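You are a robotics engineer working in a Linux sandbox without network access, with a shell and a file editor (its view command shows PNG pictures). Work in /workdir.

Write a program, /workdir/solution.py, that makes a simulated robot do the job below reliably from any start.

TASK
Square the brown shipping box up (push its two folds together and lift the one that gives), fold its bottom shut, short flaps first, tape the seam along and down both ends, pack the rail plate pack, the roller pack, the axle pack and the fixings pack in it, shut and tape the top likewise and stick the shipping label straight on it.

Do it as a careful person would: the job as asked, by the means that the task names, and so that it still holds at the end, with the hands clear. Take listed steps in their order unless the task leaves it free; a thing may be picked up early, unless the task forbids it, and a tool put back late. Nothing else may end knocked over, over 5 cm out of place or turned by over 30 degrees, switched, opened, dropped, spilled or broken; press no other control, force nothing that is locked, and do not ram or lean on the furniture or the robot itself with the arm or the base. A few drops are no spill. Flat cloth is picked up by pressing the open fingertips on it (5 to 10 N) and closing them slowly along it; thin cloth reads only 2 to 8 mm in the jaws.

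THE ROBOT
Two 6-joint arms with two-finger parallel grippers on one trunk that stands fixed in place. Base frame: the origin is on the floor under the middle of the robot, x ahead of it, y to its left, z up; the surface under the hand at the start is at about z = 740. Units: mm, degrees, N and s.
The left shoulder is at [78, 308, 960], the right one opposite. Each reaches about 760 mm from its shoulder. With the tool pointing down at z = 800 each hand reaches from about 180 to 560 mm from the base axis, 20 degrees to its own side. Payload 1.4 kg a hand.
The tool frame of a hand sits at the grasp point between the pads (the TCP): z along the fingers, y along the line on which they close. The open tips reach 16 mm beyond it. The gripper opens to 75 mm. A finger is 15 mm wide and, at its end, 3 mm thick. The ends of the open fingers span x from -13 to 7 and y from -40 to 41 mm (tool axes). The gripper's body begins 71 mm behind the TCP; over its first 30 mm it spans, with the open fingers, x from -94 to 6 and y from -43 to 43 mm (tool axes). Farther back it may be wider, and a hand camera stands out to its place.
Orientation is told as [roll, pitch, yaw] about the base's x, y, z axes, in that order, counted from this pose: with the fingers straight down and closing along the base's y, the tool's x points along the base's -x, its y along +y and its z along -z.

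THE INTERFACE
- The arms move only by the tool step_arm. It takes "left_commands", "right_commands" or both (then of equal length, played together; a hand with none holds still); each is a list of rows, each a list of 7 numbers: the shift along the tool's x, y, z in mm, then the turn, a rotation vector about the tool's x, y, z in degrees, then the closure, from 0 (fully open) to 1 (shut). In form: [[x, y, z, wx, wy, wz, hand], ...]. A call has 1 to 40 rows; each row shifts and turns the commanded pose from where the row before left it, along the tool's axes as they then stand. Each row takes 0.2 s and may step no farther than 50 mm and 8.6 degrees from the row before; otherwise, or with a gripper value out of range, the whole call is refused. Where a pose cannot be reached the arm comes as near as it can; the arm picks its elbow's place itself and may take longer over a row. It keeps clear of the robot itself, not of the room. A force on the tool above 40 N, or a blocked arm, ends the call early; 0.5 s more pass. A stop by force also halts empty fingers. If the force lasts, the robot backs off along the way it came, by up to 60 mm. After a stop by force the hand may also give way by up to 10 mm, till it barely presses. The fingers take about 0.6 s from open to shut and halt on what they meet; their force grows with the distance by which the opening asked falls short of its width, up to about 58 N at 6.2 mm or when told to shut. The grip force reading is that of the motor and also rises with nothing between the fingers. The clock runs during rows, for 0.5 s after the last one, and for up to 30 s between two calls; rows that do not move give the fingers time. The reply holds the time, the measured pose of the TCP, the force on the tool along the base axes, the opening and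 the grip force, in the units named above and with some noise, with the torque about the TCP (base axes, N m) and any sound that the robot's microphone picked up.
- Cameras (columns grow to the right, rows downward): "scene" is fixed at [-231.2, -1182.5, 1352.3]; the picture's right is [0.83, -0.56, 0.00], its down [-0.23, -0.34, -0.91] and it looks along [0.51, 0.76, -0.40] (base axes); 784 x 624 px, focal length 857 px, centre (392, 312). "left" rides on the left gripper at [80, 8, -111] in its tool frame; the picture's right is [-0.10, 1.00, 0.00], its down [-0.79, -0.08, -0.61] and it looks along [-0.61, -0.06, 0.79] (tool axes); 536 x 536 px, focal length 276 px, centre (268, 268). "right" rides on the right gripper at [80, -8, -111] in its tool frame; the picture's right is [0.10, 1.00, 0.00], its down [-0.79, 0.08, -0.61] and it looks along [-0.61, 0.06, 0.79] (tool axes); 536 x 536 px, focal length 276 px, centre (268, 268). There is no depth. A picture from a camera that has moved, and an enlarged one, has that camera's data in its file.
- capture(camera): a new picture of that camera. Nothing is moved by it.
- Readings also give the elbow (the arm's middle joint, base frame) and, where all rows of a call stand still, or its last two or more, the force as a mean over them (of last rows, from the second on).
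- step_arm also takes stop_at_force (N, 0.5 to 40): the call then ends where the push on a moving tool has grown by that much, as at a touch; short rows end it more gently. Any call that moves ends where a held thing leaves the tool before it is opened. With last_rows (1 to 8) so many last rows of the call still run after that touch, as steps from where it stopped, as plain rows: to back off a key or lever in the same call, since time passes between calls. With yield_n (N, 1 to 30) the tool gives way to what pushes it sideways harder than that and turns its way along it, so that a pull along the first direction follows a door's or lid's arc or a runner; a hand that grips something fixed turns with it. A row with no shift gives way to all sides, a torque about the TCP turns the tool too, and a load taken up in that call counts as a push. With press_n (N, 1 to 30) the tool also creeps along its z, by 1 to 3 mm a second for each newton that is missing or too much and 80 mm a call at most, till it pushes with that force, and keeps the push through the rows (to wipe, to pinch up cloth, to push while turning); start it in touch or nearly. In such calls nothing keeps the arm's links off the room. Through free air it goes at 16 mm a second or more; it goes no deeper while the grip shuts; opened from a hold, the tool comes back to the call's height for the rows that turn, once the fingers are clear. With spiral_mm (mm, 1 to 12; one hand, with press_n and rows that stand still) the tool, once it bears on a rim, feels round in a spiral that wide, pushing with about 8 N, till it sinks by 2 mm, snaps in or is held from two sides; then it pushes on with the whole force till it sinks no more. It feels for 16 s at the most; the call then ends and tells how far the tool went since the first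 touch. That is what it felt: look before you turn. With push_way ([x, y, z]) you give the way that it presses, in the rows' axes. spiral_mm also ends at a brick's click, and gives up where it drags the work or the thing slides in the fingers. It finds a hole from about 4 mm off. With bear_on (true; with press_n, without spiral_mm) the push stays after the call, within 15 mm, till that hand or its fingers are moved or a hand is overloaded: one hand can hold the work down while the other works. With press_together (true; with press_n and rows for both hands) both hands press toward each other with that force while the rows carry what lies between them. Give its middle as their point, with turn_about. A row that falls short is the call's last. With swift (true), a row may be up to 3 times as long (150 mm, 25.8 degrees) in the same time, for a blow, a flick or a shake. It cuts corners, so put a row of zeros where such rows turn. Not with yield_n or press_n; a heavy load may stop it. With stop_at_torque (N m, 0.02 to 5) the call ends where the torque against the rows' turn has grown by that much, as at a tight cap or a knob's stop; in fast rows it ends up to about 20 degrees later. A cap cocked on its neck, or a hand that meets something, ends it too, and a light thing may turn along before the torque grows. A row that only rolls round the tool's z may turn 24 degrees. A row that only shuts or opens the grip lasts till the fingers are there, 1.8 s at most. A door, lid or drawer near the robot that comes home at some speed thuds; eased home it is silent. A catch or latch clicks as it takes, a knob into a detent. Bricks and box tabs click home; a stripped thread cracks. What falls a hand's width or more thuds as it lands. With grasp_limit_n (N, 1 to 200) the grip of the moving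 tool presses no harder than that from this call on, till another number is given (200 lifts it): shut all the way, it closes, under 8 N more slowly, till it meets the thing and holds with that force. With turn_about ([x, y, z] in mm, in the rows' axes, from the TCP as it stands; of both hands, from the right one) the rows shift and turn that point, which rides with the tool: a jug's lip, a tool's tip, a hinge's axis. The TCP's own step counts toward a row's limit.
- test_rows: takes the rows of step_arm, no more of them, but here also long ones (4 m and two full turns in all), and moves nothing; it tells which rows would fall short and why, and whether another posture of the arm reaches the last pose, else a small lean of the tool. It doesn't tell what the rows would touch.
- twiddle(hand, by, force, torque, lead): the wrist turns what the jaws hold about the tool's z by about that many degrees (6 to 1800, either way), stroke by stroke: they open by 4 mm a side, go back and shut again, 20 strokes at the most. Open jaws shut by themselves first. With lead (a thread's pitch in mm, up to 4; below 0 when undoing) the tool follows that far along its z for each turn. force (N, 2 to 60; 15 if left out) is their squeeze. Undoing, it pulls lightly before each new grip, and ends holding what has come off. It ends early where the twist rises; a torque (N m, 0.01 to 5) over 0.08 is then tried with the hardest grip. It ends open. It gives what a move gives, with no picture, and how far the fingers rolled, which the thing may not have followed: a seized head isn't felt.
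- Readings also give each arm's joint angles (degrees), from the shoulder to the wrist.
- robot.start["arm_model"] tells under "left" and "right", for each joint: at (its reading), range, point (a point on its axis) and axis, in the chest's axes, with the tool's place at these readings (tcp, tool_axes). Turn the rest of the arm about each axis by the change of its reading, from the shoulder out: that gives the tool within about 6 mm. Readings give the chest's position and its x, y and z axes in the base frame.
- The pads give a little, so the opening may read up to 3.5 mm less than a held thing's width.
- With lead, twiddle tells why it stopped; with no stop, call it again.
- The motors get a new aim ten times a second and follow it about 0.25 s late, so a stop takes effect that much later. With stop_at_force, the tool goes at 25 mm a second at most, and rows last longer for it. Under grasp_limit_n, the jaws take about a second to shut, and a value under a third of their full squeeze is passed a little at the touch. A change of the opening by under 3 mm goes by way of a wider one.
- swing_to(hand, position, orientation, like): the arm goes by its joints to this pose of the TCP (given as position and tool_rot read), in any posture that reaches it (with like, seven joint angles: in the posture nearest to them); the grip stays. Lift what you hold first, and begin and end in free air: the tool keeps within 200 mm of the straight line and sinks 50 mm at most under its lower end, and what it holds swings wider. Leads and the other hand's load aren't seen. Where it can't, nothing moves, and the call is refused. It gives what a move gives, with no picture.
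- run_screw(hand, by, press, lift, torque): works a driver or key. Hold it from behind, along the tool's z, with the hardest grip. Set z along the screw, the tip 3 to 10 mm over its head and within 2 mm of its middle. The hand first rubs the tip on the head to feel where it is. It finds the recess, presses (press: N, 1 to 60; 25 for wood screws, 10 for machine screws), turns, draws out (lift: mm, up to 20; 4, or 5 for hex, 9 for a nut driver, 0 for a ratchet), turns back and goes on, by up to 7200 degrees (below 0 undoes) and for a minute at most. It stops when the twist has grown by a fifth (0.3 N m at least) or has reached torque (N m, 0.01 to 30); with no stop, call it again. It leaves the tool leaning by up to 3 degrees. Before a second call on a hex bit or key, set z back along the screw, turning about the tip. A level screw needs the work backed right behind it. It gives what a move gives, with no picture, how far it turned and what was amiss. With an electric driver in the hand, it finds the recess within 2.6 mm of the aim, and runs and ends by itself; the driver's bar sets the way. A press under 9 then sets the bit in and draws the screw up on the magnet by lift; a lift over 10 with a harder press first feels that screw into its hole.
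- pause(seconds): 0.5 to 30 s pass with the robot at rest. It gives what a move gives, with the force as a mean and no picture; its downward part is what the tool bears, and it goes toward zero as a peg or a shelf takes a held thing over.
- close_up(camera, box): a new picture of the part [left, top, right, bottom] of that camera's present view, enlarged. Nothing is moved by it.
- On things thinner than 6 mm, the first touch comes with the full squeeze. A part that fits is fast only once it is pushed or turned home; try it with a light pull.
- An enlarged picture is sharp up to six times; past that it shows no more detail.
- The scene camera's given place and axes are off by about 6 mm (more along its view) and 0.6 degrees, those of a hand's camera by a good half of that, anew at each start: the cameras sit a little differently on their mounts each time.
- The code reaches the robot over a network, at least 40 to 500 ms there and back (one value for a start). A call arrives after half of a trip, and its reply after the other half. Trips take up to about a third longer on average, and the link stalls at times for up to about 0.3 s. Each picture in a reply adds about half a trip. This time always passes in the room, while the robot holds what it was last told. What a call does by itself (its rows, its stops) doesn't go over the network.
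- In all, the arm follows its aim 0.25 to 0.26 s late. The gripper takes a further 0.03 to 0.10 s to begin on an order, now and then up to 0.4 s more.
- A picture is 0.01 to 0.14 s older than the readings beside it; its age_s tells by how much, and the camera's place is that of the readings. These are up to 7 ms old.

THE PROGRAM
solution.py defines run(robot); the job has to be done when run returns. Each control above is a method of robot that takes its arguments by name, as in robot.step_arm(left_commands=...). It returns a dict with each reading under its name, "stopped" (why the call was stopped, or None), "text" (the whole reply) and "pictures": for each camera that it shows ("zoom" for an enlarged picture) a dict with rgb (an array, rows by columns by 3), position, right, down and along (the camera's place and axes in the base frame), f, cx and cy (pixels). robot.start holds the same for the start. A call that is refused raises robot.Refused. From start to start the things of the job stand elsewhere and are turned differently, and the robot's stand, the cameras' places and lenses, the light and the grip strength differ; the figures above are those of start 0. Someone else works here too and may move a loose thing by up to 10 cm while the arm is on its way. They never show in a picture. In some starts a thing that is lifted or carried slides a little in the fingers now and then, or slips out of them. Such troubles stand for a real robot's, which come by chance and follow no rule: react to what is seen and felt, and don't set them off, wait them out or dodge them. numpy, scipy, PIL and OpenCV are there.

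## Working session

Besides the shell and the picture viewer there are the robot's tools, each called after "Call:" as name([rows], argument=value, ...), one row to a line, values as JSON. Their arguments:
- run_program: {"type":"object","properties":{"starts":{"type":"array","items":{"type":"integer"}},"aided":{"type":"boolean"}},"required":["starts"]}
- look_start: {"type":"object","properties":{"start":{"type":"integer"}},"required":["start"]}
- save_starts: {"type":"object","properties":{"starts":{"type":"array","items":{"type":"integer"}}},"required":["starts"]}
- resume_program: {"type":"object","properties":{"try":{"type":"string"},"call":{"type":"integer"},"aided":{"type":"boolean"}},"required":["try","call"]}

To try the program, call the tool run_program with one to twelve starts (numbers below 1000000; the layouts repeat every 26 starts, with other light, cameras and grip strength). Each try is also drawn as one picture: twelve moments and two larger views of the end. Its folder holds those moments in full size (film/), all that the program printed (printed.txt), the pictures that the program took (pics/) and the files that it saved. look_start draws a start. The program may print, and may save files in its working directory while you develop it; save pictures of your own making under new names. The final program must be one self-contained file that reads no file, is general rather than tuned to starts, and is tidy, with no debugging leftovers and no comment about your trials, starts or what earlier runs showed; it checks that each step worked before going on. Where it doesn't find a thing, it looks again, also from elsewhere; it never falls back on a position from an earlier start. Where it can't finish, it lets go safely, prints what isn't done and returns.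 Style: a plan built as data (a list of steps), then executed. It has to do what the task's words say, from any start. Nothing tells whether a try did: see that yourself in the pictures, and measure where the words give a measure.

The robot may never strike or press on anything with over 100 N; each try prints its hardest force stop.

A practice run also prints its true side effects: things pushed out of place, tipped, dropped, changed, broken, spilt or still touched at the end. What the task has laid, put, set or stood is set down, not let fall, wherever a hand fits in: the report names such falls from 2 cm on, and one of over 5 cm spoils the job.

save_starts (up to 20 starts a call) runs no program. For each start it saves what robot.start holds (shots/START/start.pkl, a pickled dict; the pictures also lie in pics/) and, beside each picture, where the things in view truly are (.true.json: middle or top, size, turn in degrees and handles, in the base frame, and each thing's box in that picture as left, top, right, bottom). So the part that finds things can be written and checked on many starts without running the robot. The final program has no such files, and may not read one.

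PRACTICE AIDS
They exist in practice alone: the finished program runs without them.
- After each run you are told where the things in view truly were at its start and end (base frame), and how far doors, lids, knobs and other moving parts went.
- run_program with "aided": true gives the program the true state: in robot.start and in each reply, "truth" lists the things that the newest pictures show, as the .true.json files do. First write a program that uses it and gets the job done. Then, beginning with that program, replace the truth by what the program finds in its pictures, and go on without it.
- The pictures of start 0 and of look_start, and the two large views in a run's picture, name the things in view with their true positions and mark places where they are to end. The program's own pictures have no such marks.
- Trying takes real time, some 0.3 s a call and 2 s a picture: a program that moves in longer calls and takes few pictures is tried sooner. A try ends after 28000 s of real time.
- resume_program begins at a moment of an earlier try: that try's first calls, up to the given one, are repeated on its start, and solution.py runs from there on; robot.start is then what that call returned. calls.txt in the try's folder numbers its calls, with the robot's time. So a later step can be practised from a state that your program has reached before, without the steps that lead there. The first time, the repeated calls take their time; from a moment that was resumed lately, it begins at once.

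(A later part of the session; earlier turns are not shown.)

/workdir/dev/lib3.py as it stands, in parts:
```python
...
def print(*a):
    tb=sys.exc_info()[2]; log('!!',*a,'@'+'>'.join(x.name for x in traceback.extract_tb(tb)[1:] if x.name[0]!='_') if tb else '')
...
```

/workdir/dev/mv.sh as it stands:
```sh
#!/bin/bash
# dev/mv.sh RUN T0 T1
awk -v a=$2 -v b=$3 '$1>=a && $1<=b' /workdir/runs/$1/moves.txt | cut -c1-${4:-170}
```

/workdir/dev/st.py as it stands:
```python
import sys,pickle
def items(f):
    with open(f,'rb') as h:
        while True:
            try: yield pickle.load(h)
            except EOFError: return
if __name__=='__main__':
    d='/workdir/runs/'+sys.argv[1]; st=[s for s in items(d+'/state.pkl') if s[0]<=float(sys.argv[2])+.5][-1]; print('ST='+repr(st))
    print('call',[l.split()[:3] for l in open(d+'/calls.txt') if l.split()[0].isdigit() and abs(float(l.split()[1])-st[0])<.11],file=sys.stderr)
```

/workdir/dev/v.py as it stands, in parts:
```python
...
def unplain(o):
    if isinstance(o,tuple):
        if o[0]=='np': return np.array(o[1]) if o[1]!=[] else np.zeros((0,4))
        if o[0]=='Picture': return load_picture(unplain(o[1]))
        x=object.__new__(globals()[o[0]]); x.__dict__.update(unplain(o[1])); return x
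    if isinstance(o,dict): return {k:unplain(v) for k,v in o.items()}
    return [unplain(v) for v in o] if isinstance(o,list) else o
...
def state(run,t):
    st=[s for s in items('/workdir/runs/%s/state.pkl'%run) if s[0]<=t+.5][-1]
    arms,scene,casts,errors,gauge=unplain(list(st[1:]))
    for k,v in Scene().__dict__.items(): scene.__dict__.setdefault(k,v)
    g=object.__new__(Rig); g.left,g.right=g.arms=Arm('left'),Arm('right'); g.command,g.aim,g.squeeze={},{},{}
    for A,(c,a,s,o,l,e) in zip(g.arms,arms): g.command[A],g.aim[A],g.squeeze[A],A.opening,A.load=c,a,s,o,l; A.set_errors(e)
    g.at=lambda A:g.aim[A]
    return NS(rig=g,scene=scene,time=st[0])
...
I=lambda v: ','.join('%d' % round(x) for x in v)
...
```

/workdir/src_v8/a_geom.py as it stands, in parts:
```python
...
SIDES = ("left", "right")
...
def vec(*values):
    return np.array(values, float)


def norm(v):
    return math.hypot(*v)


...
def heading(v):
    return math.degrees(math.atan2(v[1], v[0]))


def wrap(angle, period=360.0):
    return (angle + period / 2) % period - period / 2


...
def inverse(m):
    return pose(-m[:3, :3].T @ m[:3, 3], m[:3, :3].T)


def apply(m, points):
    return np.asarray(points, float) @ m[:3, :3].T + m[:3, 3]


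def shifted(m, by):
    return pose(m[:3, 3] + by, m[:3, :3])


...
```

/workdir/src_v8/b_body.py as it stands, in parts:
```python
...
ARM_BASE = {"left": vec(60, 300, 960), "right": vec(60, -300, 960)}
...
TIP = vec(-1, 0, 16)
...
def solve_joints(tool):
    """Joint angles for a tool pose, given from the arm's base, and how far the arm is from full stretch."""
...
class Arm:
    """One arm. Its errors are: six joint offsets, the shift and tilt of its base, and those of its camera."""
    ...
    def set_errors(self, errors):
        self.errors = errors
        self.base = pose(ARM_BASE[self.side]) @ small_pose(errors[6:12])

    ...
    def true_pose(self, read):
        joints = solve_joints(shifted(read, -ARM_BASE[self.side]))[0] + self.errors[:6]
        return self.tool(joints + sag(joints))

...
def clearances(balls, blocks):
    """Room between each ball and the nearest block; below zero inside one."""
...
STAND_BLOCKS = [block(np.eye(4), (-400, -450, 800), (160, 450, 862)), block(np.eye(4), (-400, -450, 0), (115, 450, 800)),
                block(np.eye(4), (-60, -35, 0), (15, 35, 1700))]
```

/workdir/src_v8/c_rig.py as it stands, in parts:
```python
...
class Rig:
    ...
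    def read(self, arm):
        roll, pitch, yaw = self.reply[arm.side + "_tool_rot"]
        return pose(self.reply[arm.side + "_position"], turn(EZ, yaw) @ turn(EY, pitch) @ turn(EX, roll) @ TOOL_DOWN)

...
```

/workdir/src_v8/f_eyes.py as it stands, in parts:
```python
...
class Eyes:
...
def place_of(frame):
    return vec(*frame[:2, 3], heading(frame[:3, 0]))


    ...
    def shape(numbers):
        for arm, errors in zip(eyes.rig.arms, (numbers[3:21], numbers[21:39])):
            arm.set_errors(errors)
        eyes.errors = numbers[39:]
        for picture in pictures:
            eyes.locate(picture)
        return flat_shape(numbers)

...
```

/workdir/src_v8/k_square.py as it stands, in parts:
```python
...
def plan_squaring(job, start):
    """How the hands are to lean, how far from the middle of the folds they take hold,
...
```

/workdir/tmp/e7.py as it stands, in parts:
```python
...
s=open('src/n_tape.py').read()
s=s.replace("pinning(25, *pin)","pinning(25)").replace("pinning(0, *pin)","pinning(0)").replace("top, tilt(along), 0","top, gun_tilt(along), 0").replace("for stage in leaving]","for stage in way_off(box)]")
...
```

```bash
cd /workdir && for d in runs/06[0136]_start*; do echo -n "$(basename $d) L$(( ${d##*start} % 26 )): "; grep -A2 'square_bo L -1[23][0-9],[-0-9]*,[0-9] ' $d/moves.txt | grep squeeze | head -2 | cut -d' ' -f3-9 | tr '\n' ' ' | cut -c1-170; echo; done 2>/dev/null | grep -v ': $' | grep -v '^$'
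```

```text
060_start30 L4: L -127,-1,2 F-16,-1,8 R 272,6,28 F20,0,3 | L -129,-1,2 F-4,0,6 R 232,0,117 F5,-1,2 | 
060_start36 L10: L -123,-38,5 F-15,-2,9 R 273,-27,29 F22,-1,3 | L -126,-36,5 F-4,0,5 R 233,-28,118 F5,0,0 | 
060_start37 L11: L -122,-3,3 F-15,2,7 R 276,4,26 F18,0,1 | L -126,-2,2 F-5,2,5 R 233,2,118 F5,-2,1 | 
060_start38 L12: L -125,-1,3 F-15,-1,6 R 275,3,26 F13,-3,1 | L -129,0,2 F-7,-3,7 R 258,8,125 F9,1,2 | 
060_start40 L14: L -124,-3,3 F-19,-6,9 R 270,2,26 F17,3,1 | L -128,0,2 F-5,1,5 R 229,2,117 F5,-1,1 | 
060_start41 L15: L -122,-4,2 F-16,-6,9 R 276,2,24 F18,0,0 | L -126,-2,2 F-4,1,5 R 233,2,118 F5,-1,1 | 
060_start52 L0: L -127,2,3 F-14,0,8 R 276,3,28 F13,0,0 | L -130,0,2 F-5,1,6 R 229,9,119 F2,-2,0 | 
060_start53 L1: L -127,1,4 F-15,0,9 R 274,4,28 F15,0,2 | L -129,-1,3 F-5,0,7 R 230,3,118 F4,0,2 | 
061_start43 L17: L -126,-34,7 F-17,-1,8 R 273,-24,26 F18,4,0 | L -129,-34,6 F-5,0,4 R 257,-23,123 F8,0,2 | 
061_start44 L18: L -125,0,3 F-18,-1,9 R 276,5,29 F19,0,1 | L -128,1,2 F-4,0,4 R 234,0,118 F4,1,0 | 
061_start45 L19: L -125,-2,3 F-17,-2,9 R 271,1,27 F16,0,2 | L -129,0,2 F-6,1,5 R 230,2,118 F5,-1,2 | 
061_start50 L24: L -127,1,4 F-17,-1,6 R 275,5,29 F14,1,1 | L -129,0,4 F-5,2,7 R 232,4,118 F5,1,2 | 
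061_start51 L25: L -127,-3,3 F-16,0,8 R 272,3,25 F16,1,2 | L -130,-2,3 F-5,1,5 R 231,2,115 F5,-1,1 | 
061_start64 L12: L -127,-3,4 F-12,3,7 R 274,3,26 F16,0,1 | L -130,-3,2 F-6,-1,5 R 256,8,124 F9,0,1 | 
061_start67 L15: L -123,-3,2 F-16,-1,9 R 274,0,25 F17,-2,2 | L -128,-2,2 F-5,-5,5 R 230,3,119 F5,-1,1 | 
063_start54 L2: L -126,-2,3 F-16,-1,7 R 276,9,30 F16,1,1 | L -129,-3,3 F-6,0,6 R 232,6,120 F5,1,2 | 
063_start55 L3: L -126,4,4 F-17,1,9 R 276,4,27 F15,0,1 | L -128,2,3 F-6,1,6 R 232,5,118 F5,1,2 | 
063_start56 L4: L -123,-1,4 F-16,-1,8 R 277,11,28 F20,1,2 | L -127,-1,3 F-5,1,5 R 236,3,117 F5,0,1 | 
063_start57 L5: L -125,-1,2 F-15,-2,8 R 272,4,27 F16,1,1 | L -128,-1,2 F-5,0,6 R 230,4,117 F5,0,1 | 
063_start58 L6: L -123,-2,2 F-17,-2,6 R 272,2,25 F15,0,1 | L -127,-1,2 F-5,3,5 R 230,4,118 F4,0,1 | 
063_start69 L17: L -124,-1,4 F-15,0,8 R 273,4,25 F16,0,2 | L -128,-1,3 F-6,-2,6 R 231,3,117 F4,-2,1 | 
063_start70 L18: L -127,-1,3 F-14,2,8 R 272,2,26 F18,0,0 | L -130,-1,2 F-6,1,6 R 231,0,116 F5,1,1 | 
063_start73 L21: L -124,1,5 F-15,0,6 R 275,-1,25 F14,0,1 | L -125,2,4 F-4,0,5 R 229,10,122 F5,0,3 | 
063_start75 L23: L -125,0,5 F-16,-1,7 R 275,4,29 F16,0,1 | L -128,0,4 F-8,0,7 R 231,4,118 F5,0,2 | 
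063_start90 L12: L -126,-2,3 F-16,-1,7 R 275,4,25 F17,2,0 | L -129,-1,2 F-4,1,5 R 257,8,124 F9,1,2 | 
063_start93 L15: L -122,-4,2 F-15,0,8 R 274,3,26 F18,0,1 | L -127,-3,1 F-4,-1,5 R 231,2,118 F5,0,1 | 
066_start60 L8: L -124,-1,3 F-18,-1,8 R 277,9,28 F17,2,1 | L -127,-1,2 F-7,-2,7 R 234,5,118 F5,1,0 | 
066_start61 L9: L -117,-22,2 F-13,-1,7 R 279,-19,27 F24,-1,2 | L -121,-21,2 F-1,0,4 R 237,-19,118 F7,-1,3 | 
066_start62 L10: L -125,-38,5 F-15,-2,8 R 273,-26,27 F22,0,3 | L -128,-37,4 F-6,0,6 R 232,-28,118 F5,0,1 | 
066_start63 L11: L -123,-2,2 F-15,-2,7 R 274,5,25 F16,1,1 | L -128,-1,1 F-5,0,5 R 230,3,118 F4,-1,1 | 
066_start65 L13: L -121,-1,0 F-15,-2,7 R 272,6,27 F20,-2,1 | L -127,0,1 F-5,6,4 R 231,6,118 F4,1,1 | 
066_start66 L14: L -125,-2,2 F-15,0,8 R 270,1,25 F16,1,1 | L -129,-1,2 F-5,0,5 R 229,1,118 F4,2,1 | 
066_start68 L16: L -127,1,3 F-16,-1,8 R 275,2,27 F17,0,1 | L -130,0,2 F-7,1,7 R 231,5,118 F4,0,1 | 
066_start71 L19: L -124,-2,2 F-17,-1,8 R 273,0,22 F16,0,-1 | L -129,-1,2 F-4,-1,5 R 257,9,123 F9,1,2 | 
066_start74 L22: L -125,-1,3 F-15,0,8 R 273,2,26 F16,0,2 | L -128,0,2 F-5,0,4 R 231,1,118 F3,-2,1 | 
```

```bash
cd /workdir && for d in 060_start38 061_start43 061_start64 063_start90 066_start71 066_start61; do echo "## $d"; grep -E 'squeeze|square_bo L -1|risen' runs/$d/moves.txt | head -26 | cut -c1-130 | awk '/risen/{print "--"; next} {print}' | head -22; done
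```

```text
## 060_start38
230 square_bo L -128,2,6 F-4,-2,0 R 303,0,0 F5,4,0 | t0/0/?/?
234 squeeze L -125,-1,3 F-15,-1,6 R 275,3,26 F13,-3,1 | 460,-357,760,-84
237 squeeze L -129,0,2 F-7,-3,7 R 258,8,125 F9,1,2 | b0/0/0/0 461,-346,810,-83
240 squeeze L -130,0,2 F-5,1,4 R 100,11,158 F1,0,1 | W96 455,-264,830,-81
243 squeeze L -130,0,2 F-4,0,5 R 116,6,154 F1,-1,2 | b0/0/?/1 t0/0/?/0 446,-265,830,-86
245 squeeze L -130,1,2 F-3,2,4 R 132,4,148 F0,-2,6 | W92 450,-270,830,-84
248 square_bo L -161,-2,36 F2,0,-3 | b0/0/0/? t0/0/0/? 450,-269,829,-84
313 square_bo L -129,-31,7 F-1,0,0 R 275,-29,91 F0,2,-1 | t2/0/?/?
316 squeeze L -123,-36,5 F-1,0,3 R 227,-34,122 F4,-1,5 | W52 r2 434,-215,812,-83
319 squeeze L -124,-35,5 F0,1,3 R 100,-33,151 F2,0,1 | W99 t6/0/?/? r0 426,-153,828,-85
322 squeeze L -125,-35,5 F-1,0,3 R 116,-25,153 F0,0,1 | t1/0/?/? 421,-154,828,-88
324 squeeze L -125,-35,5 F-1,-2,2 R 131,-28,139 F0,0,3 | W100 t4/0/?/? 432,-156,828,-86
326 square_bo L -120,-34,19 F-1,0,-2 | t3/0/?/? 432,-157,827,-86
331 square_bo L -162,-32,36 F3,2,-2 
## 061_start43
619 square_bo L -128,-30,9 F0,-1,0 R 300,-31,3 F2,3,-1 
622 squeeze L -126,-34,7 F-17,-1,8 R 273,-24,26 F18,4,0 | 510,-197,760,-83
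625 squeeze L -129,-34,6 F-5,0,4 R 257,-23,123 F8,0,2 | 509,-187,808,-83
629 squeeze L -131,-33,5 F-6,-1,6 R 211,18,209 F19,3,11 | 527,-158,850,-76
--
1003 square_bo L -128,-31,8 F-2,-1,1 R 301,-31,1 F2,3,1 
1006 squeeze L -124,-33,8 F-15,0,8 R 274,-27,27 F16,1,0 | W11 537,-180,760,-76
1010 squeeze L -127,-33,6 F-4,0,5 R 231,-25,120 F3,0,0 | W46 532,-157,806,-75
1013 squeeze L -128,-33,6 F-4,-1,6 R 96,-25,153 F1,3,0 | W98 516,-90,828,-74
1017 squeeze L -128,-33,6 F-4,-1,6 R 112,-26,155 F0,-2,0 | W97 510,-95,828,-78
1019 squeeze L -128,-33,6 F-3,-1,4 R 127,-26,146 F-1,0,4 | W95 520,-92,828,-73
1022 square_bo L -163,-31,56 F1,1,-1 R 95,-35,114 F1,-1,2 | W112 513,-67,822,-74
## 061_start64
185 square_bo L -128,1,8 F-4,-4,1 R 303,0,0 F2,2,1 | t0/0/?/?
188 squeeze L -127,-3,4 F-12,3,7 R 274,3,26 F16,0,1 | 458,-357,760,-84
191 squeeze L -130,-3,2 F-6,-1,5 R 256,8,124 F9,0,1 | b0/0/0/0 459,-346,808,-83
194 squeeze L -135,-2,2 F-7,0,7 R 99,10,163 F0,-1,0 | W95 452,-262,830,-82
197 squeeze L -135,-2,2 F-6,0,5 R 115,5,155 F1,-1,1 | W94 b0/0/?/1 t0/0/0/? 444,-265,830,-86
199 squeeze L -134,-2,2 F-6,0,5 R 135,1,152 F1,0,8 | W88 t0/0/?/1 449,-273,830,-85
202 square_bo L -163,-2,52 F2,4,-2 R 94,-5,111 F1,1,2 | W110 b0/0/0/? t0/0/0/? 442,-236,824,-83
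## 063_start90
183 square_bo L -128,2,8 F-4,-4,0 R 302,0,0 F2,1,1 | t0/0/?/?
186 squeeze L -126,-2,3 F-16,-1,7 R 275,4,25 F17,2,0 | 461,-361,760,-84
192 squeeze L -129,-1,2 F-4,1,5 R 257,8,124 F9,1,2 | b0/0/0/0 461,-350,808,-83
195 squeeze L -126,-2,3 F-15,0,9 R 273,7,39 F13,0,1 | b0/0/0/? 462,-359,766,-84
--
222 square_bo L -129,1,8 F-2,-3,0 R 302,0,1 F5,5,-1 
226 squeeze L -125,-2,5 F-13,-1,5 R 273,3,26 F10,-2,2 | W11 463,-352,760,-83
231 squeeze L -129,-1,3 F-5,0,4 R 230,4,118 F5,1,2 | W46 b0/0/0/0 460,-329,806,-83
234 squeeze L -130,-1,3 F-4,1,5 R 99,2,151 F2,1,0 | W97 453,-261,830,-83
237 squeeze L -129,-1,3 F-2,1,4 R 114,4,152 F0,0,1 | b0/0/?/0 t0/0/0/? 445,-261,830,-86
239 squeeze L -129,-1,3 F-4,0,4 R 129,4,145 F2,-1,8 | W94 t0/0/?/0 453,-265,830,-83
242 square_bo L -165,-1,52 F2,3,-2 R 93,-4,113 F3,4,3 | W112 b0/0/0/? t0/0/?/? 450,-239,822,-83
## 066_start71
158 square_bo L -127,1,7 F-4,-7,2 R 302,-1,1 F1,0,1 | t0/0/?/?
161 squeeze L -124,-2,2 F-17,-1,8 R 273,0,22 F16,0,-1 | 495,-240,758,-90
166 squeeze L -129,-1,2 F-4,-1,5 R 257,9,123 F9,1,2 | b0/0/0/0 499,-229,808,-89
169 squeeze L -125,-2,2 F-15,1,7 R 272,8,39 F14,0,1 | b0/0/0/? 499,-239,766,-89
--
196 square_bo L -129,1,7 F-3,-6,2 R 300,0,1 F1,0,0 
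200 squeeze L -125,-1,3 F-16,-1,7 R 273,-1,25 F16,0,0 | 500,-233,759,-89
205 squeeze L -129,0,2 F-7,1,5 R 256,9,123 F10,5,3 | b0/0/0/0 504,-222,808,-87
208 squeeze L -126,-1,2 F-17,-2,8 R 271,7,39 F15,1,2 | b0/0/0/? 504,-232,766,-87
--
234 square_bo L -127,1,5 F-1,-3,0 R 299,0,1 F2,4,-1 
238 squeeze L -124,-2,3 F-15,1,8 R 274,-1,23 F17,0,0 | 504,-225,758,-87
243 squeeze L -128,-1,2 F-4,1,5 R 257,8,123 F10,0,2 | b0/0/0/0 508,-214,808,-86
246 squeeze L -125,-2,3 F-15,-1,6 R 272,6,41 F15,-1,2 | b0/0/0/? 508,-224,767,-86
--
273 square_bo L -127,1,6 F2,4,-1 R 299,0,2 F1,1,0 
276 squeeze L -125,-1,3 F-15,1,8 R 273,0,23 F16,2,0 | b0/0/0/0 507,-216,758,-87
282 squeeze L -129,-1,2 F-5,1,6 R 256,9,123 F9,1,2 | 511,-205,808,-85
284 squeeze L -125,-2,3 F-15,-1,7 R 272,8,38 F16,0,1 | 512,-215,766,-85
--
312 square_bo L -128,-1,8 F-1,-2,-1 R 300,1,2 F1,1,0 
315 squeeze L -125,-5,3 F-14,1,8 R 273,-1,24 F16,1,0 | b0/0/0/0 513,-210,759,-85
## 066_start61
235 square_bo L -140,1,23 F-7,-8,6 R 300,1,1 F0,0,2 
239 squeeze L -128,4,24 F-18,-11,14 R 207,-41,18 F6,-4,-1 | b0/0/?/0 t0/0/?/0 416,-208,754,-109
245 squeeze L -132,1,30 F-8,-10,16 R 207,-5,114 F0,2,0 | b0/?/?/0 t0/0/0/0 420,-214,747,-106
--
275 square_bo L -127,-16,8 F0,4,0 R 300,-15,2 F0,-1,0 | b0/0/0/0
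278 squeeze L -117,-22,2 F-13,-1,7 R 279,-19,27 F24,-1,2 | W10 419,-210,759,-107
284 squeeze L -121,-21,2 F-1,0,4 R 237,-19,118 F7,-1,3 | W45 426,-187,804,-107
287 squeeze L -122,-21,2 F-1,-1,4 R 103,-15,155 F2,-2,0 | W97 t12/0/?/? 445,-122,828,-107
290 squeeze L -121,-21,2 F-1,-2,2 R 115,-8,156 F1,0,2 | W98 b0/0/?/0 t6/0/0/? 438,-120,828,-110
293 squeeze L -121,-21,2 F-1,-2,3 R 132,-11,139 F1,0,3 | W100 b0/0/0/0 t5/0/?/? 437,-125,828,-107
294 square_bo L -116,-24,15 F0,-3,0 
300 square_bo L -160,-16,58 F1,2,-1 R 100,-20,116 F1,0,1 | W115 b0/0/0/? t1/0/0/? 405,-220,820,-106
```

```bash
cd /workdir && cat dev/v.py | head -60; head -c 1500 runs/066_start71/calls.txt; grep -n ' 16[01]\.' runs/066_start71/calls.txt | cut -c1-600
```

```text
# offline replay of the finders: exec(open('dev/v.py').read()); for t,name,args in vcalls('057_start28','find_gun'): ...
exec(open('/workdir/dev/off.py').read())
import json,os,pickle
from st import items
RUN=[None]
def load_picture(d):
    fs=sorted((f for f in glob.glob('/workdir/runs/%s/pics/*.png'%RUN[0]) if '/000_' not in f),key=lambda f:int(os.path.basename(f).split('_')[0])); f=fs[d['index']]
    data=json.load(open(f[:-3]+'json')); data['rgb']=cv2.imread(f)[...,::-1].copy()
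    arm=None
    if d['side']!='scene': arm=Arm(d['side']); arm.set_errors(d['errors'])
    p=Picture(data,d['cast'],arm,np.vstack([ARM_FEET,d['balls']])); p.camera=d['camera']; p.file=f; return p
def unplain(o):
    if isinstance(o,tuple):
        if o[0]=='np': return np.array(o[1]) if o[1]!=[] else np.zeros((0,4))
        if o[0]=='Picture': return load_picture(unplain(o[1]))
        x=object.__new__(globals()[o[0]]); x.__dict__.update(unplain(o[1])); return x
    if isinstance(o,dict): return {k:unplain(v) for k,v in o.items()}
    return [unplain(v) for v in o] if isinstance(o,list) else o
def vcalls(run,name=None,t0=0,t1=1e9):
    RUN[0]=run
    for it in items('/workdir/runs/%s/vision.pkl'%run):
        if (name is None or it[1]==name) and t0-.5<=it[0]<=t1+.5: RUN[0]=run; yield it[0],it[1],unplain(list(it[2:]))
def state(run,t):
    st=[s for s in items('/workdir/runs/%s/state.pkl'%run) if s[0]<=t+.5][-1]
    arms,scene,casts,errors,gauge=unplain(list(st[1:]))
    for k,v in Scene().__dict__.items(): scene.__dict__.setdefault(k,v)
    g=object.__new__(Rig); g.left,g.right=g.arms=Arm('left'),Arm('right'); g.command,g.aim,g.squeeze={},{},{}
    for A,(c,a,s,o,l,e) in zip(g.arms,arms): g.command[A],g.aim[A],g.squeeze[A],A.opening,A.load=c,a,s,o,l; A.set_errors(e)
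    g.at=lambda A:g.aim[A]
    return NS(rig=g,scene=scene,time=st[0])
def show(ims,cols=3,w=520,labels=None,out='tmp/m1.png'): montage(ims,'/workdir/'+out,cols,w,labels)
I=lambda v: ','.join('%d' % round(x) for x in v)
def call_picture(run,call):
    t=[float(l.split()[1]) for l in open('/workdir/runs/%s/calls.txt'%run) if l.split()[0]==str(call)][0]
    st=[s for s in items('/workdir/runs/%s/state.pkl'%run) if s[0]<=t+.01][-1]; job=state(run,st[0]-.49)
    eyes=object.__new__(Eyes); eyes.rig=job.rig; _,_,eyes.casts,eyes.errors,_=unplain(list(st[1:]))
    k=[int(l.split()[0]) for l in open('/workdir/runs/%s/calls.txt'%run) if 'capture' in l or 'close_up' in l].index(call); f=sorted((f for f in glob.glob('/workdir/runs/%s/pics/*.png'%run) if '/000_' not in f),key=lambda f:int(os.path.basename(f).split('_')[0]))[k]; data=json.load(open(f[:-3]+'json')); data['rgb']=cv2.imread(f)[...,::-1].copy()
    arm=min((None,*job.rig.arms),key=lambda A: norm(vec(*data['position'])-((job.rig.at(A)@MOUNTS[A.side])[:3,3] if A else (-231,-1182,1352))))
    p=eyes.picture(data,arm); p.file=f; return job,p
1 1.1 s pause
2 3.6 s step_arm
3 6.2 s step_arm
4 6.3 s capture
5 10.5 s step_arm
6 10.6 s capture
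7 13.2 s step_arm
8 13.3 s capture
9 16.2 s step_arm
10 16.2 s capture
11 18.9 s step_arm
12 18.9 s capture
13 22.8 s step_arm
14 22.8 s capture
15 25.9 s step_arm
16 26.0 s capture
17 29.6 s step_arm
18 29.7 s capture
19 34.1 s step_arm
20 34.2 s capture
21 36.9 s step_arm
22 37.0 s capture
23 40.5 s step_arm
24 40.5 s capture
25 47.9 s step_arm
26 48.0 s capture
27 52.1 s step_arm
28 52.2 s capture
29 54.3 s step_arm
30 54.3 s capture
31 61.3 s step_arm
32 61.4 s capture
33 67.1 s step_arm
34 67.2 s capture
35 67.3 s capture
36 100.1 s step_arm
37 100.2 s close_up
38 100.3 s close_up
39 102.2 s step_arm
40 103.1 s step_arm
41 104.5 s step_arm
42 106.8 s step_arm
43 108.4 s step_arm
44 111.6 s step_arm
45 111.9 s capture
46 113.4 s step_arm
47 114.4 s step_arm
48 115.3 s step_arm
49 116.2 s step_arm
50 117.6 s step_arm
51 119.0 s step_arm
52 119.1 s close_up
53 119.2 s close_up
54 127.3 s step_arm
55 127.4 s close_up
56 127.5 s close_up
57 129.4 s step_arm
58 130.3 s step_arm
59 131.5 s step_arm
60 133.7 s step_arm
61 135.1 s step_arm
62 139.3 s step_arm
63 139.4 s capture
64 140.8 s step_arm
65 141.8 s step_arm
66 142.8 s step_arm
67 143.6 s step_arm
68 145.0 s step_arm
69 146.4 s step_arm
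70 146.5 s close_up
71 146.6 s close_up
72 152.1 s step_arm
73 154.7 s step_arm
74 154.7 s close_up
75 154.8 s close_up
76 155.0 s capture
77 157.9 s step_arm
78 161.1 s step_arm
79 163.7 s 78:78 161.1 s step_arm
```

```bash
cd /workdir && cat > tmp/s1.py <<'E'
exec(open('dev/v.py').read())
import re
for d in sorted(glob.glob('runs/06[136]_start*')):
    run=os.path.basename(d)
    L=open(d+'/moves.txt').read().splitlines()
    for i,l in enumerate(L):
        if re.search(r'square_bo L -1[23]\d,-?\d+,\d F.* R (29|30)\d',l):
            t=float(l.split()[0])
            sts=[s for s in items(d+'/state.pkl') if abs(s[0]-t)<=.5]
            arms,scene,*_=unplain(list(sts[-1][1:]))
            F=scene.box.base
            out=[]
            for a in arms:
                R=F[:3,:3].T@a[1][:3,:3]
                out.append('lx%3d ly%3d xz%3d yaw%3d'%(heading((-R[2,2],R[0,2])),heading((-R[2,2],R[1,2])),math.degrees(math.asin(R[2,0])),wrap(heading(R[:2,0])+90,180)))
            nxt=L[i+2].split()
            ok=int(nxt[6].split(',')[0])<245 if nxt[1]=='squeeze' else None
            print(run,'L%d'%(int(run.split('start')[1])%26),'ok ' if ok else 'BAD',' | '.join(out),' '.join(L[i+1].split()[3:8]))
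E
python3 tmp/s1.py
```

```text
061_start43 L17 BAD lx 30 ly 21 xz-18 yaw  7 | lx  0 ly 11 xz-11 yaw  0 -126,-34,7 F-17,-1,8 R 273,-24,26 F18,4,0
061_start43 L17 ok  lx 29 ly 27 xz-26 yaw  1 | lx  0 ly 11 xz-11 yaw  0 -124,-33,8 F-15,0,8 R 274,-27,27 F16,1,0
061_start44 L18 ok  lx 29 ly  0 xz  4 yaw  6 | lx  0 ly 12 xz-12 yaw  0 -125,0,3 F-18,-1,9 R 276,5,29 F19,0,1
061_start45 L19 ok  lx 29 ly  0 xz  4 yaw  6 | lx  0 ly 12 xz-12 yaw  0 -125,-2,3 F-17,-2,9 R 271,1,27 F16,0,2
061_start47 L21 BAD lx 30 ly  0 xz  4 yaw  6 | lx  0 ly 22 xz-22 yaw  0 -122,1,5 F0,1,0 R 294,2,2 F-2,-3,0
061_start47 L21 ok  lx 30 ly  0 xz  4 yaw  6 | lx  0 ly 21 xz-21 yaw  0 -125,0,6 F-14,2,7 R 273,-3,25 F15,-1,0
061_start50 L24 ok  lx 30 ly  0 xz  4 yaw  6 | lx  0 ly 11 xz-11 yaw  0 -127,1,4 F-17,-1,6 R 275,5,29 F14,1,1
061_start51 L25 ok  lx 29 ly  0 xz  4 yaw  6 | lx  0 ly 11 xz-11 yaw  0 -127,-3,3 F-16,0,8 R 272,3,25 F16,1,2
061_start64 L12 BAD lx 29 ly  8 xz -6 yaw  2 | lx  0 ly 11 xz-11 yaw  0 -127,-3,4 F-12,3,7 R 274,3,26 F16,0,1
061_start67 L15 ok  lx 29 ly  6 xz -2 yaw  6 | lx  0 ly 12 xz-12 yaw  0 -123,-3,2 F-16,-1,9 R 274,0,25 F17,-2,2
063_start54 L2 ok  lx 29 ly  0 xz  4 yaw  6 | lx  0 ly 12 xz-12 yaw  0 -126,-2,3 F-16,-1,7 R 276,9,30 F16,1,1
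063_start55 L3 ok  lx 29 ly -9 xz  8 yaw  0 | lx  0 ly 11 xz-11 yaw  0 -126,4,4 F-17,1,9 R 276,4,27 F15,0,1
063_start56 L4 ok  lx 29 ly  0 xz  4 yaw  6 | lx  0 ly 11 xz-11 yaw  0 -123,-1,4 F-16,-1,8 R 277,11,28 F20,1,2
063_start57 L5 ok  lx 29 ly  0 xz  4 yaw  6 | lx  0 ly 12 xz-12 yaw  0 -125,-1,2 F-15,-2,8 R 272,4,27 F16,1,1
063_start58 L6 ok  lx 29 ly  0 xz  4 yaw  6 | lx  0 ly 11 xz-11 yaw  0 -123,-2,2 F-17,-2,6 R 272,2,25 F15,0,1
063_start69 L17 ok  lx 30 ly  0 xz  4 yaw  6 | lx  0 ly 11 xz-11 yaw  0 -124,-1,4 F-15,0,8 R 273,4,25 F16,0,2
063_start70 L18 ok  lx 30 ly  0 xz  4 yaw  6 | lx  0 ly 12 xz-12 yaw  0 -127,-1,3 F-14,2,8 R 272,2,26 F18,0,0
063_start73 L21 ok  lx 29 ly  0 xz  4 yaw  6 | lx  0 ly 22 xz-22 yaw  0 -124,1,5 F-15,0,6 R 275,-1,25 F14,0,1
063_start75 L23 ok  lx 30 ly  0 xz  4 yaw  6 | lx  0 ly 12 xz-12 yaw  0 -125,0,5 F-16,-1,7 R 275,4,29 F16,0,1
063_start90 L12 BAD lx 30 ly  7 xz -6 yaw  2 | lx  0 ly 12 xz-12 yaw  0 -126,-2,3 F-16,-1,7 R 275,4,25 F17,2,0
063_start90 L12 ok  lx 29 ly 12 xz-12 yaw  1 | lx  0 ly 12 xz-12 yaw  0 -125,-2,5 F-13,-1,5 R 273,3,26 F10,-2,2
063_start93 L15 ok  lx 30 ly  6 xz -2 yaw  6 | lx  0 ly 12 xz-12 yaw  0 -122,-4,2 F-15,0,8 R 274,3,26 F18,0,1
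066_start59 L7 BAD lx 29 ly -6 xz  7 yaw  2 | lx  2 ly 26 xz-26 yaw  0 -127,-26,3 F-1,0,1 R 298,-20,36 F1,0,0
066_start59 L7 BAD lx 30 ly -3 xz  6 yaw  4 | lx  3 ly 20 xz-20 yaw  0 -129,-31,3 F-1,0,4 R 300,-30,2 F2,0,2
066_start59 L7 BAD lx 29 ly -4 xz  6 yaw  3 | lx  2 ly 19 xz-19 yaw  0 -129,-30,3 F-4,-1,2 R 299,-31,2 F0,-1,1
066_start59 L7 BAD lx 30 ly -4 xz  6 yaw  3 | lx  1 ly 21 xz-21 yaw  0 -129,-31,3 F-1,1,3 R 299,-31,3 F4,2,1
066_start59 L7 BAD lx 30 ly -4 xz  6 yaw  3 | lx  2 ly 19 xz-19 yaw  0 -129,-32,3 F-1,0,2 R 300,-30,2 F0,0,1
066_start59 L7 BAD lx 30 ly -4 xz  6 yaw  3 | lx  2 ly 20 xz-20 yaw  0 -129,-32,3 F-1,0,3 R 300,-30,2 F2,2,0
066_start60 L8 ok  lx 29 ly  0 xz  4 yaw  6 | lx  0 ly 12 xz-12 yaw  0 -124,-1,3 F-18,-1,8 R 277,9,28 F17,2,1
066_start61 L9 ok  lx 30 ly 12 xz -8 yaw  7 | lx  0 ly 12 xz-11 yaw  0 -117,-22,2 F-13,-1,7 R 279,-19,27 F24,-1,2
066_start62 L10 ok  lx 30 ly 27 xz-23 yaw  7 | lx  0 ly 12 xz-12 yaw  0 -125,-38,5 F-15,-2,8 R 273,-26,27 F22,0,3
066_start63 L11 ok  lx 30 ly  4 xz  0 yaw  6 | lx  0 ly 11 xz-11 yaw  0 -123,-2,2 F-15,-2,7 R 274,5,25 F16,1,1
066_start65 L13 ok  lx 30 ly  4 xz  0 yaw  6 | lx  0 ly 12 xz-12 yaw  0 -121,-1,0 F-15,-2,7 R 272,6,27 F20,-2,1
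066_start66 L14 ok  lx 30 ly  0 xz  4 yaw  6 | lx  0 ly 11 xz-11 yaw  0 -125,-2,2 F-15,0,8 R 270,1,25 F16,1,1
066_start68 L16 ok  lx 30 ly  0 xz  4 yaw  6 | lx  0 ly 12 xz-12 yaw  0 -127,1,3 F-16,-1,8 R 275,2,27 F17,0,1
066_start71 L19 BAD lx 30 ly  0 xz  4 yaw  6 | lx  0 ly 12 xz-12 yaw  0 -124,-2,2 F-17,-1,8 R 273,0,22 F16,0,-1
066_start71 L19 BAD lx 29 ly  0 xz  4 yaw  6 | lx  0 ly 12 xz-11 yaw  0 -125,-1,3 F-16,-1,7 R 273,-1,25 F16,0,0
066_start71 L19 BAD lx 29 ly  0 xz  4 yaw  6 | lx  0 ly 12 xz-12 yaw  0 -124,-2,3 F-15,1,8 R 274,-1,23 F17,0,0
066_start71 L19 BAD lx 29 ly  0 xz  4 yaw  6 | lx  0 ly 11 xz-11 yaw  0 -125,-1,3 F-15,1,8 R 273,0,23 F16,2,0
066_start71 L19 BAD lx 30 ly  0 xz  4 yaw  6 | lx  0 ly 12 xz-12 yaw  0 -125,-5,3 F-14,1,8 R 273,-1,24 F16,1,0
066_start71 L19 BAD lx 30 ly  0 xz  4 yaw  6 | lx  0 ly 12 xz-12 yaw  0 -124,-4,3 F-15,-1,9 R 275,-1,23 F16,0,1
066_start74 L22 ok  lx 30 ly  0 xz  4 yaw  6 | lx  0 ly 12 xz-12 yaw  0 -125,-1,3 F-15,0,8 R 273,2,26 F16,0,2
```

```bash
cd /workdir && cat > tmp/s2.py <<'E'
exec(open('dev/v.py').read())
run='066_start59'
for t in (194,198,228,230,262):
    job=state(run,t)
    for A in job.rig.arms:
        c=job.rig.command[A]; q=solve_joints(shifted(c,-ARM_BASE[A.side]))[0]
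        B=Arm(A.side); B.set_errors(np.zeros(18)); b,sp=B.shape(c,0); cl=clearances(b,STAND_BLOCKS)
        print(t,A.side,I(c[:3,3]),'q',I(q),'spare %.0f'%sp,'stand %.0f ball %d'%(cl.min(),cl.argmin()),I(b[cl.argmin()]))
job=state(run,180)
print(I(place_of(job.scene.gun)),I(place_of(job.scene.board)),job.scene.front_edge)
for p in plan_squaring(job,0): print(round(p[0]),p[1],p[2],p[3][:3,3],p[4])
E
python3 tmp/s2.py; grep -n -B1 -A3 'blocked' runs/066_start59/printed.txt | head
```

```text
194 left 276,-119,771 q -52,41,113,-6,-15,-79 spare 39 stand 9 ball 25 181,-82,879,19
194 right 438,-503,750 q -32,45,97,26,21,-46 spare 62 stand 48 ball 39 77,-311,960,50
198 left 282,-118,770 q -52,41,113,-7,-15,-78 spare 40 stand 10 ball 25 185,-81,877,19
198 right 446,-498,779 q -30,38,102,21,19,-46 spare 67 stand 48 ball 39 77,-310,960,50
228 left 275,-117,771 q -53,40,116,-8,-12,-82 spare 36 stand 5 ball 25 177,-86,878,19
228 right 441,-499,750 q -29,48,91,32,15,-45 spare 54 stand 48 ball 39 77,-310,960,50
230 left 270,-105,754 q -53,41,116,-7,-11,-81 spare 37 stand -5 ball 25 173,-80,865,19
230 right 436,-492,749 q -29,47,93,32,15,-45 spare 56 stand 48 ball 39 78,-310,960,50
262 left 271,-104,754 q -53,41,116,-6,-12,-81 spare 37 stand -3 ball 25 175,-79,865,19
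262 right 437,-492,749 q -28,47,91,34,14,-45 spare 54 stand 48 ball 39 78,-310,960,50
566,-591,33 628,-344,0 220.0
0 [-0.  8.] [ 2.6 24.8 -1.   0.4] [0. 0. 0.] 30
2 [-0.  8.] [ 4.  35.  -0.3  0.1] [ -0. -16.  -0.] 30
6 [-6.5  2.3] [ 2.8 27.   5.2  0.5] [ -0. -32.  -0.] 30
```

View /workdir/runs/066_start59/film/08_254s.png

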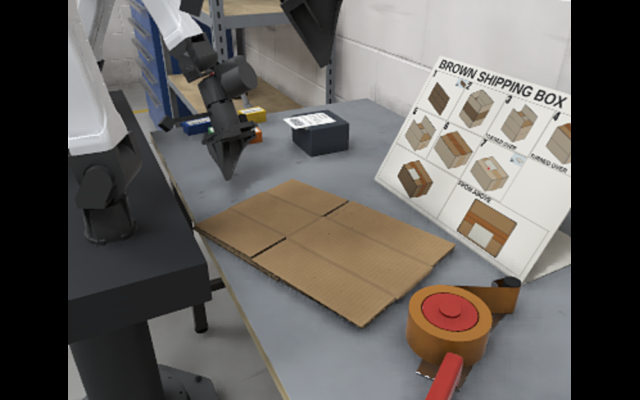

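```bash
cd /workdir && cat > tmp/s3.py <<'E'
exec(open('dev/v.py').read())
import re
for d in sorted(glob.glob('runs/06[36]_start*')):
    run=os.path.basename(d)
    L=open(d+'/moves.txt').read().splitlines()
    for i,l in enumerate(L):
        if re.search(r'square_bo L -1[23]\d,-?\d+,\d F.* R (29|30)\d',l):
            w=L[i+1].split(); t=float(w[0])
            sts=[s for s in items(d+'/state.pkl') if abs(s[0]-t)<=.5]
            arms,scene,*_=unplain(list(sts[-1][1:]))
            F=scene.box.base; out=[]
            for a,s,k in zip(arms,SIDES,(3,6)):
                A=Arm(s); A.set_errors(a[5]); tip=vec(*map(float,w[k].split(',')))
                c=apply(inverse(F),apply(A.true_pose(a[0]),TIP)); out.append('%s lead %d'%(I(c),norm(c-tip)))
            print(run,' | '.join(out),w[4],w[7]); break
E
python3 tmp/s3.py; grep -h 'blocked' runs/0[56]*/log.txt | cut -c1-170 | sort -k3 | uniq | head -30
```

```text
063_start54 -70,8,32 lead 64 | 180,-19,20 lead 100 F-16,-1,7 F16,1,1
063_start55 -57,26,48 lead 85 | 180,-25,19 lead 100 F-17,1,9 F15,0,1
063_start56 -77,10,25 lead 51 | 184,-33,27 lead 102 F-16,-1,8 F20,1,2
063_start57 -70,-12,14 lead 57 | 182,-26,22 lead 95 F-15,-2,8 F16,1,1
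063_start58 -66,-23,5 lead 60 | 180,-19,21 lead 94 F-17,-2,6 F15,0,1
063_start69 -70,-12,12 lead 55 | 180,-16,23 lead 95 F-15,0,8 F16,0,2
063_start70 -74,2,22 lead 56 | 185,-36,25 lead 94 F-14,2,8 F18,0,0
063_start73 -66,10,39 lead 67 | 179,-12,15 lead 97 F-15,0,6 F14,0,1
063_start75 -69,2,32 lead 62 | 181,-27,20 lead 99 F-16,-1,7 F16,0,1
063_start90 -66,-19,24 lead 65 | 179,-17,18 lead 98 F-16,-1,7 F17,2,0
063_start93 -56,-32,-5 lead 71 | 179,-8,32 lead 95 F-15,0,8 F18,0,1
066_start59 -127,-26,3 lead 0 | 298,-20,36 lead 0 F-1,0,1 F1,0,0
066_start60 -70,-3,26 lead 58 | 181,-24,20 lead 102 F-18,-1,8 F17,2,1
066_start61 -62,-51,0 lead 62 | 182,-24,38 lead 97 F-13,-1,7 F24,-1,2
066_start62 -69,-74,5 lead 66 | 180,-35,40 lead 93 F-15,-2,8 F22,0,3
066_start63 -60,-29,-2 lead 68 | 180,-13,28 lead 96 F-15,-2,7 F16,1,1
066_start65 -57,-28,-6 lead 70 | 179,-1,40 lead 93 F-15,-2,7 F20,-2,1
066_start66 -66,-21,5 lead 62 | 180,-20,24 lead 91 F-15,0,8 F16,1,1
066_start68 -68,6,35 lead 67 | 180,-22,19 lead 98 F-16,-1,8 F17,0,1
066_start71 -65,-21,4 lead 61 | 180,-19,24 lead 94 F-17,-1,8 F16,0,-1
066_start74 -68,-15,12 lead 58 | 181,-25,22 lead 95 F-15,0,8 F16,0,2
198 !! Trouble: stopped in row 13 (right hand): the arm was blocked; the commanded pose is now the measured one @square_box>squeeze>move
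151 !! Trouble: stopped in row 14 (right hand): the arm was blocked (hand on something outside); the commanded pose is now the measured one @test3>drag_gun>move
659 !! Trouble: stopped in row 2 (left hand): the arm was blocked (hand on something outside); the commanded pose is now the measured one @fold_long_flaps>push_long_flap>
813 !! Trouble: stopped in row 3 (left hand): the arm was blocked (hand on something outside); the commanded pose is now the measured one @fold_long_flaps>push_long_flap>
```

```bash
cd /workdir && dev/mv.sh 066_start60 290 312 200; echo; dev/mv.sh 066_start63 365 415 170
```

```text
290 travel L -167,2,91 F-3,-1,1 | b0/0/0/? t0/0/0/1
295 travel R 168,1,85 F-1,-1,0 | b0/0/0/0 t0/0/0/?
295   box 2 T0 412,-244,-82 s-4 0,0,0,0 err 8,4,-1 q0.95/3.7 W94 b0/0/0/0 t0/0/0/?
299 carry_box L -124,-2,95 F-7,-2,-1 R 125,0,84 F8,2,0 | W85 b0/0/0/? 406,-243,828,-80
305 carry_box L -342,-15,199 F0,-1,0 R -126,-56,197 F2,2,0 | W60 b0/0/?/? t0/1/0/1 r270 324,-16,876,-124
308 carry_box L -341,-12,104 F-1,0,1 R -128,-54,99 F0,0,1 | W59 b0/0/0/0 t0/0/?/? 325,-14,876,-123
311 carry_box L -396,1,89 F1,-1,0 R -66,-58,83 F-1,-1,0 | W63 325,-15,876,-122
311   box 2 NONE q0.00/30.0 []
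311   box 3 NONE q0.06/17.7 []

365 push_long L -15,77,247 F0,6,2 R -16,-90,170 F-1,-7,0 | b92/91/12/0 t0/?/?/-1
366 push_long L -14,75,245 F1,9,3 R -16,-90,170 F-1,-8,0 | b92/91/14/0
368 push_long L -16,70,241 F0,8,3 R -16,-90,170 F1,-8,0 | b92/91/19/0 t0/?/?/0 455,-161,879,-54
369 push_long L -18,42,242 F5,5,4 R -16,-89,170 F1,-5,-2 | b92/91/43/0 t0/?/?/1 r90 455,-160,876,-54
371 push_long L -16,29,227 F-1,1,2 R -16,-90,170 F0,-2,-2 | b92/91/60/0 456,-160,876,-54
372 push_long L -13,32,221 F-3,2,3 R -16,-91,170 F1,-1,1 | b92/91/62/0
373 push_long L -15,24,213 F0,1,5 R -16,-90,170 F-1,-2,-1 | b92/91/72/0 t?/?/0/1
375 push_long L -15,21,196 F-1,1,4 R -16,-90,170 F1,-1,2 | b92/91/86/0 455,-160,876,-54
376 fold_long L -18,21,188 F-4,0,9 R -15,-114,172 F-3,1,0 | W88 b92/91/90/0 t?/?/1/1
380 travel R 6,-117,249 F-1,0,0 | t0/?/1/? r90
382 push_long R 7,-95,248 F0,-1,0 L -17,21,189 F0,1,9 
383 push_long R 8,-79,249 F0,-4,-1 L -17,20,190 F3,4,11 | b92/91/90/8 456,-159,876,-54
384 push_long R 8,-74,242 F-1,-5,1 L -17,23,189 F0,2,10 | b92/91/90/11 t0/?/2/? 457,-158,876,-54
386 push_long R 8,-71,239 F0,-8,3 L -17,22,189 F-1,4,9 | b92/91/90/15 t0/?/3/? 459,-158,876,-54
387 push_long R 9,-66,235 F0,-7,1 L -17,25,189 F-2,4,8 | t0/?/7/? 463,-154,876,-54
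388 push_long R 10,-62,234 F-1,-7,2 L -17,21,189 F-1,3,8 | W87 t0/?/9/? 470,-150,876,-52
389 push_long R 12,-58,223 F1,-5,3 L -17,22,189 F1,4,8 | b92/91/90/14 t0/?/11/? 476,-146,876,-51
390 push_long R 15,-27,216 F0,-1,0 L -46,3,140 F0,2,2 | b117/90/80/4 t0/?/?/0 489,-105,876,-40
392 push_long R 21,-9,194 F-1,-3,2 L -50,25,138 F3,1,3 | b119/90/81/5 t0/?/?/-1 489,-103,876,-40
393 fold_long L -48,21,137 F-2,-1,1 R 24,-22,163 F-1,0,1 | b119/90/82/4 491,-101,876,-39
412 fold_long L -15,66,266 F-2,-1,-1 R 7,-61,256 F0,0,-1 | b93/90/53/4 t?/?/0/0 489,-103,876,-39
412   box 2 T1 491,-101,-40 s1 90,90,55,0 err 2,1,-1 q0.88/1.6 W87 b93/90/53/4 t?/?/0/0
412 !! Trouble: a long flap springs back too far @fold_long_flaps
412 == let_go (896)
415 let_go L 9,-10,264 F-1,0,0 R -4,-135,255 F0,0,1 
```

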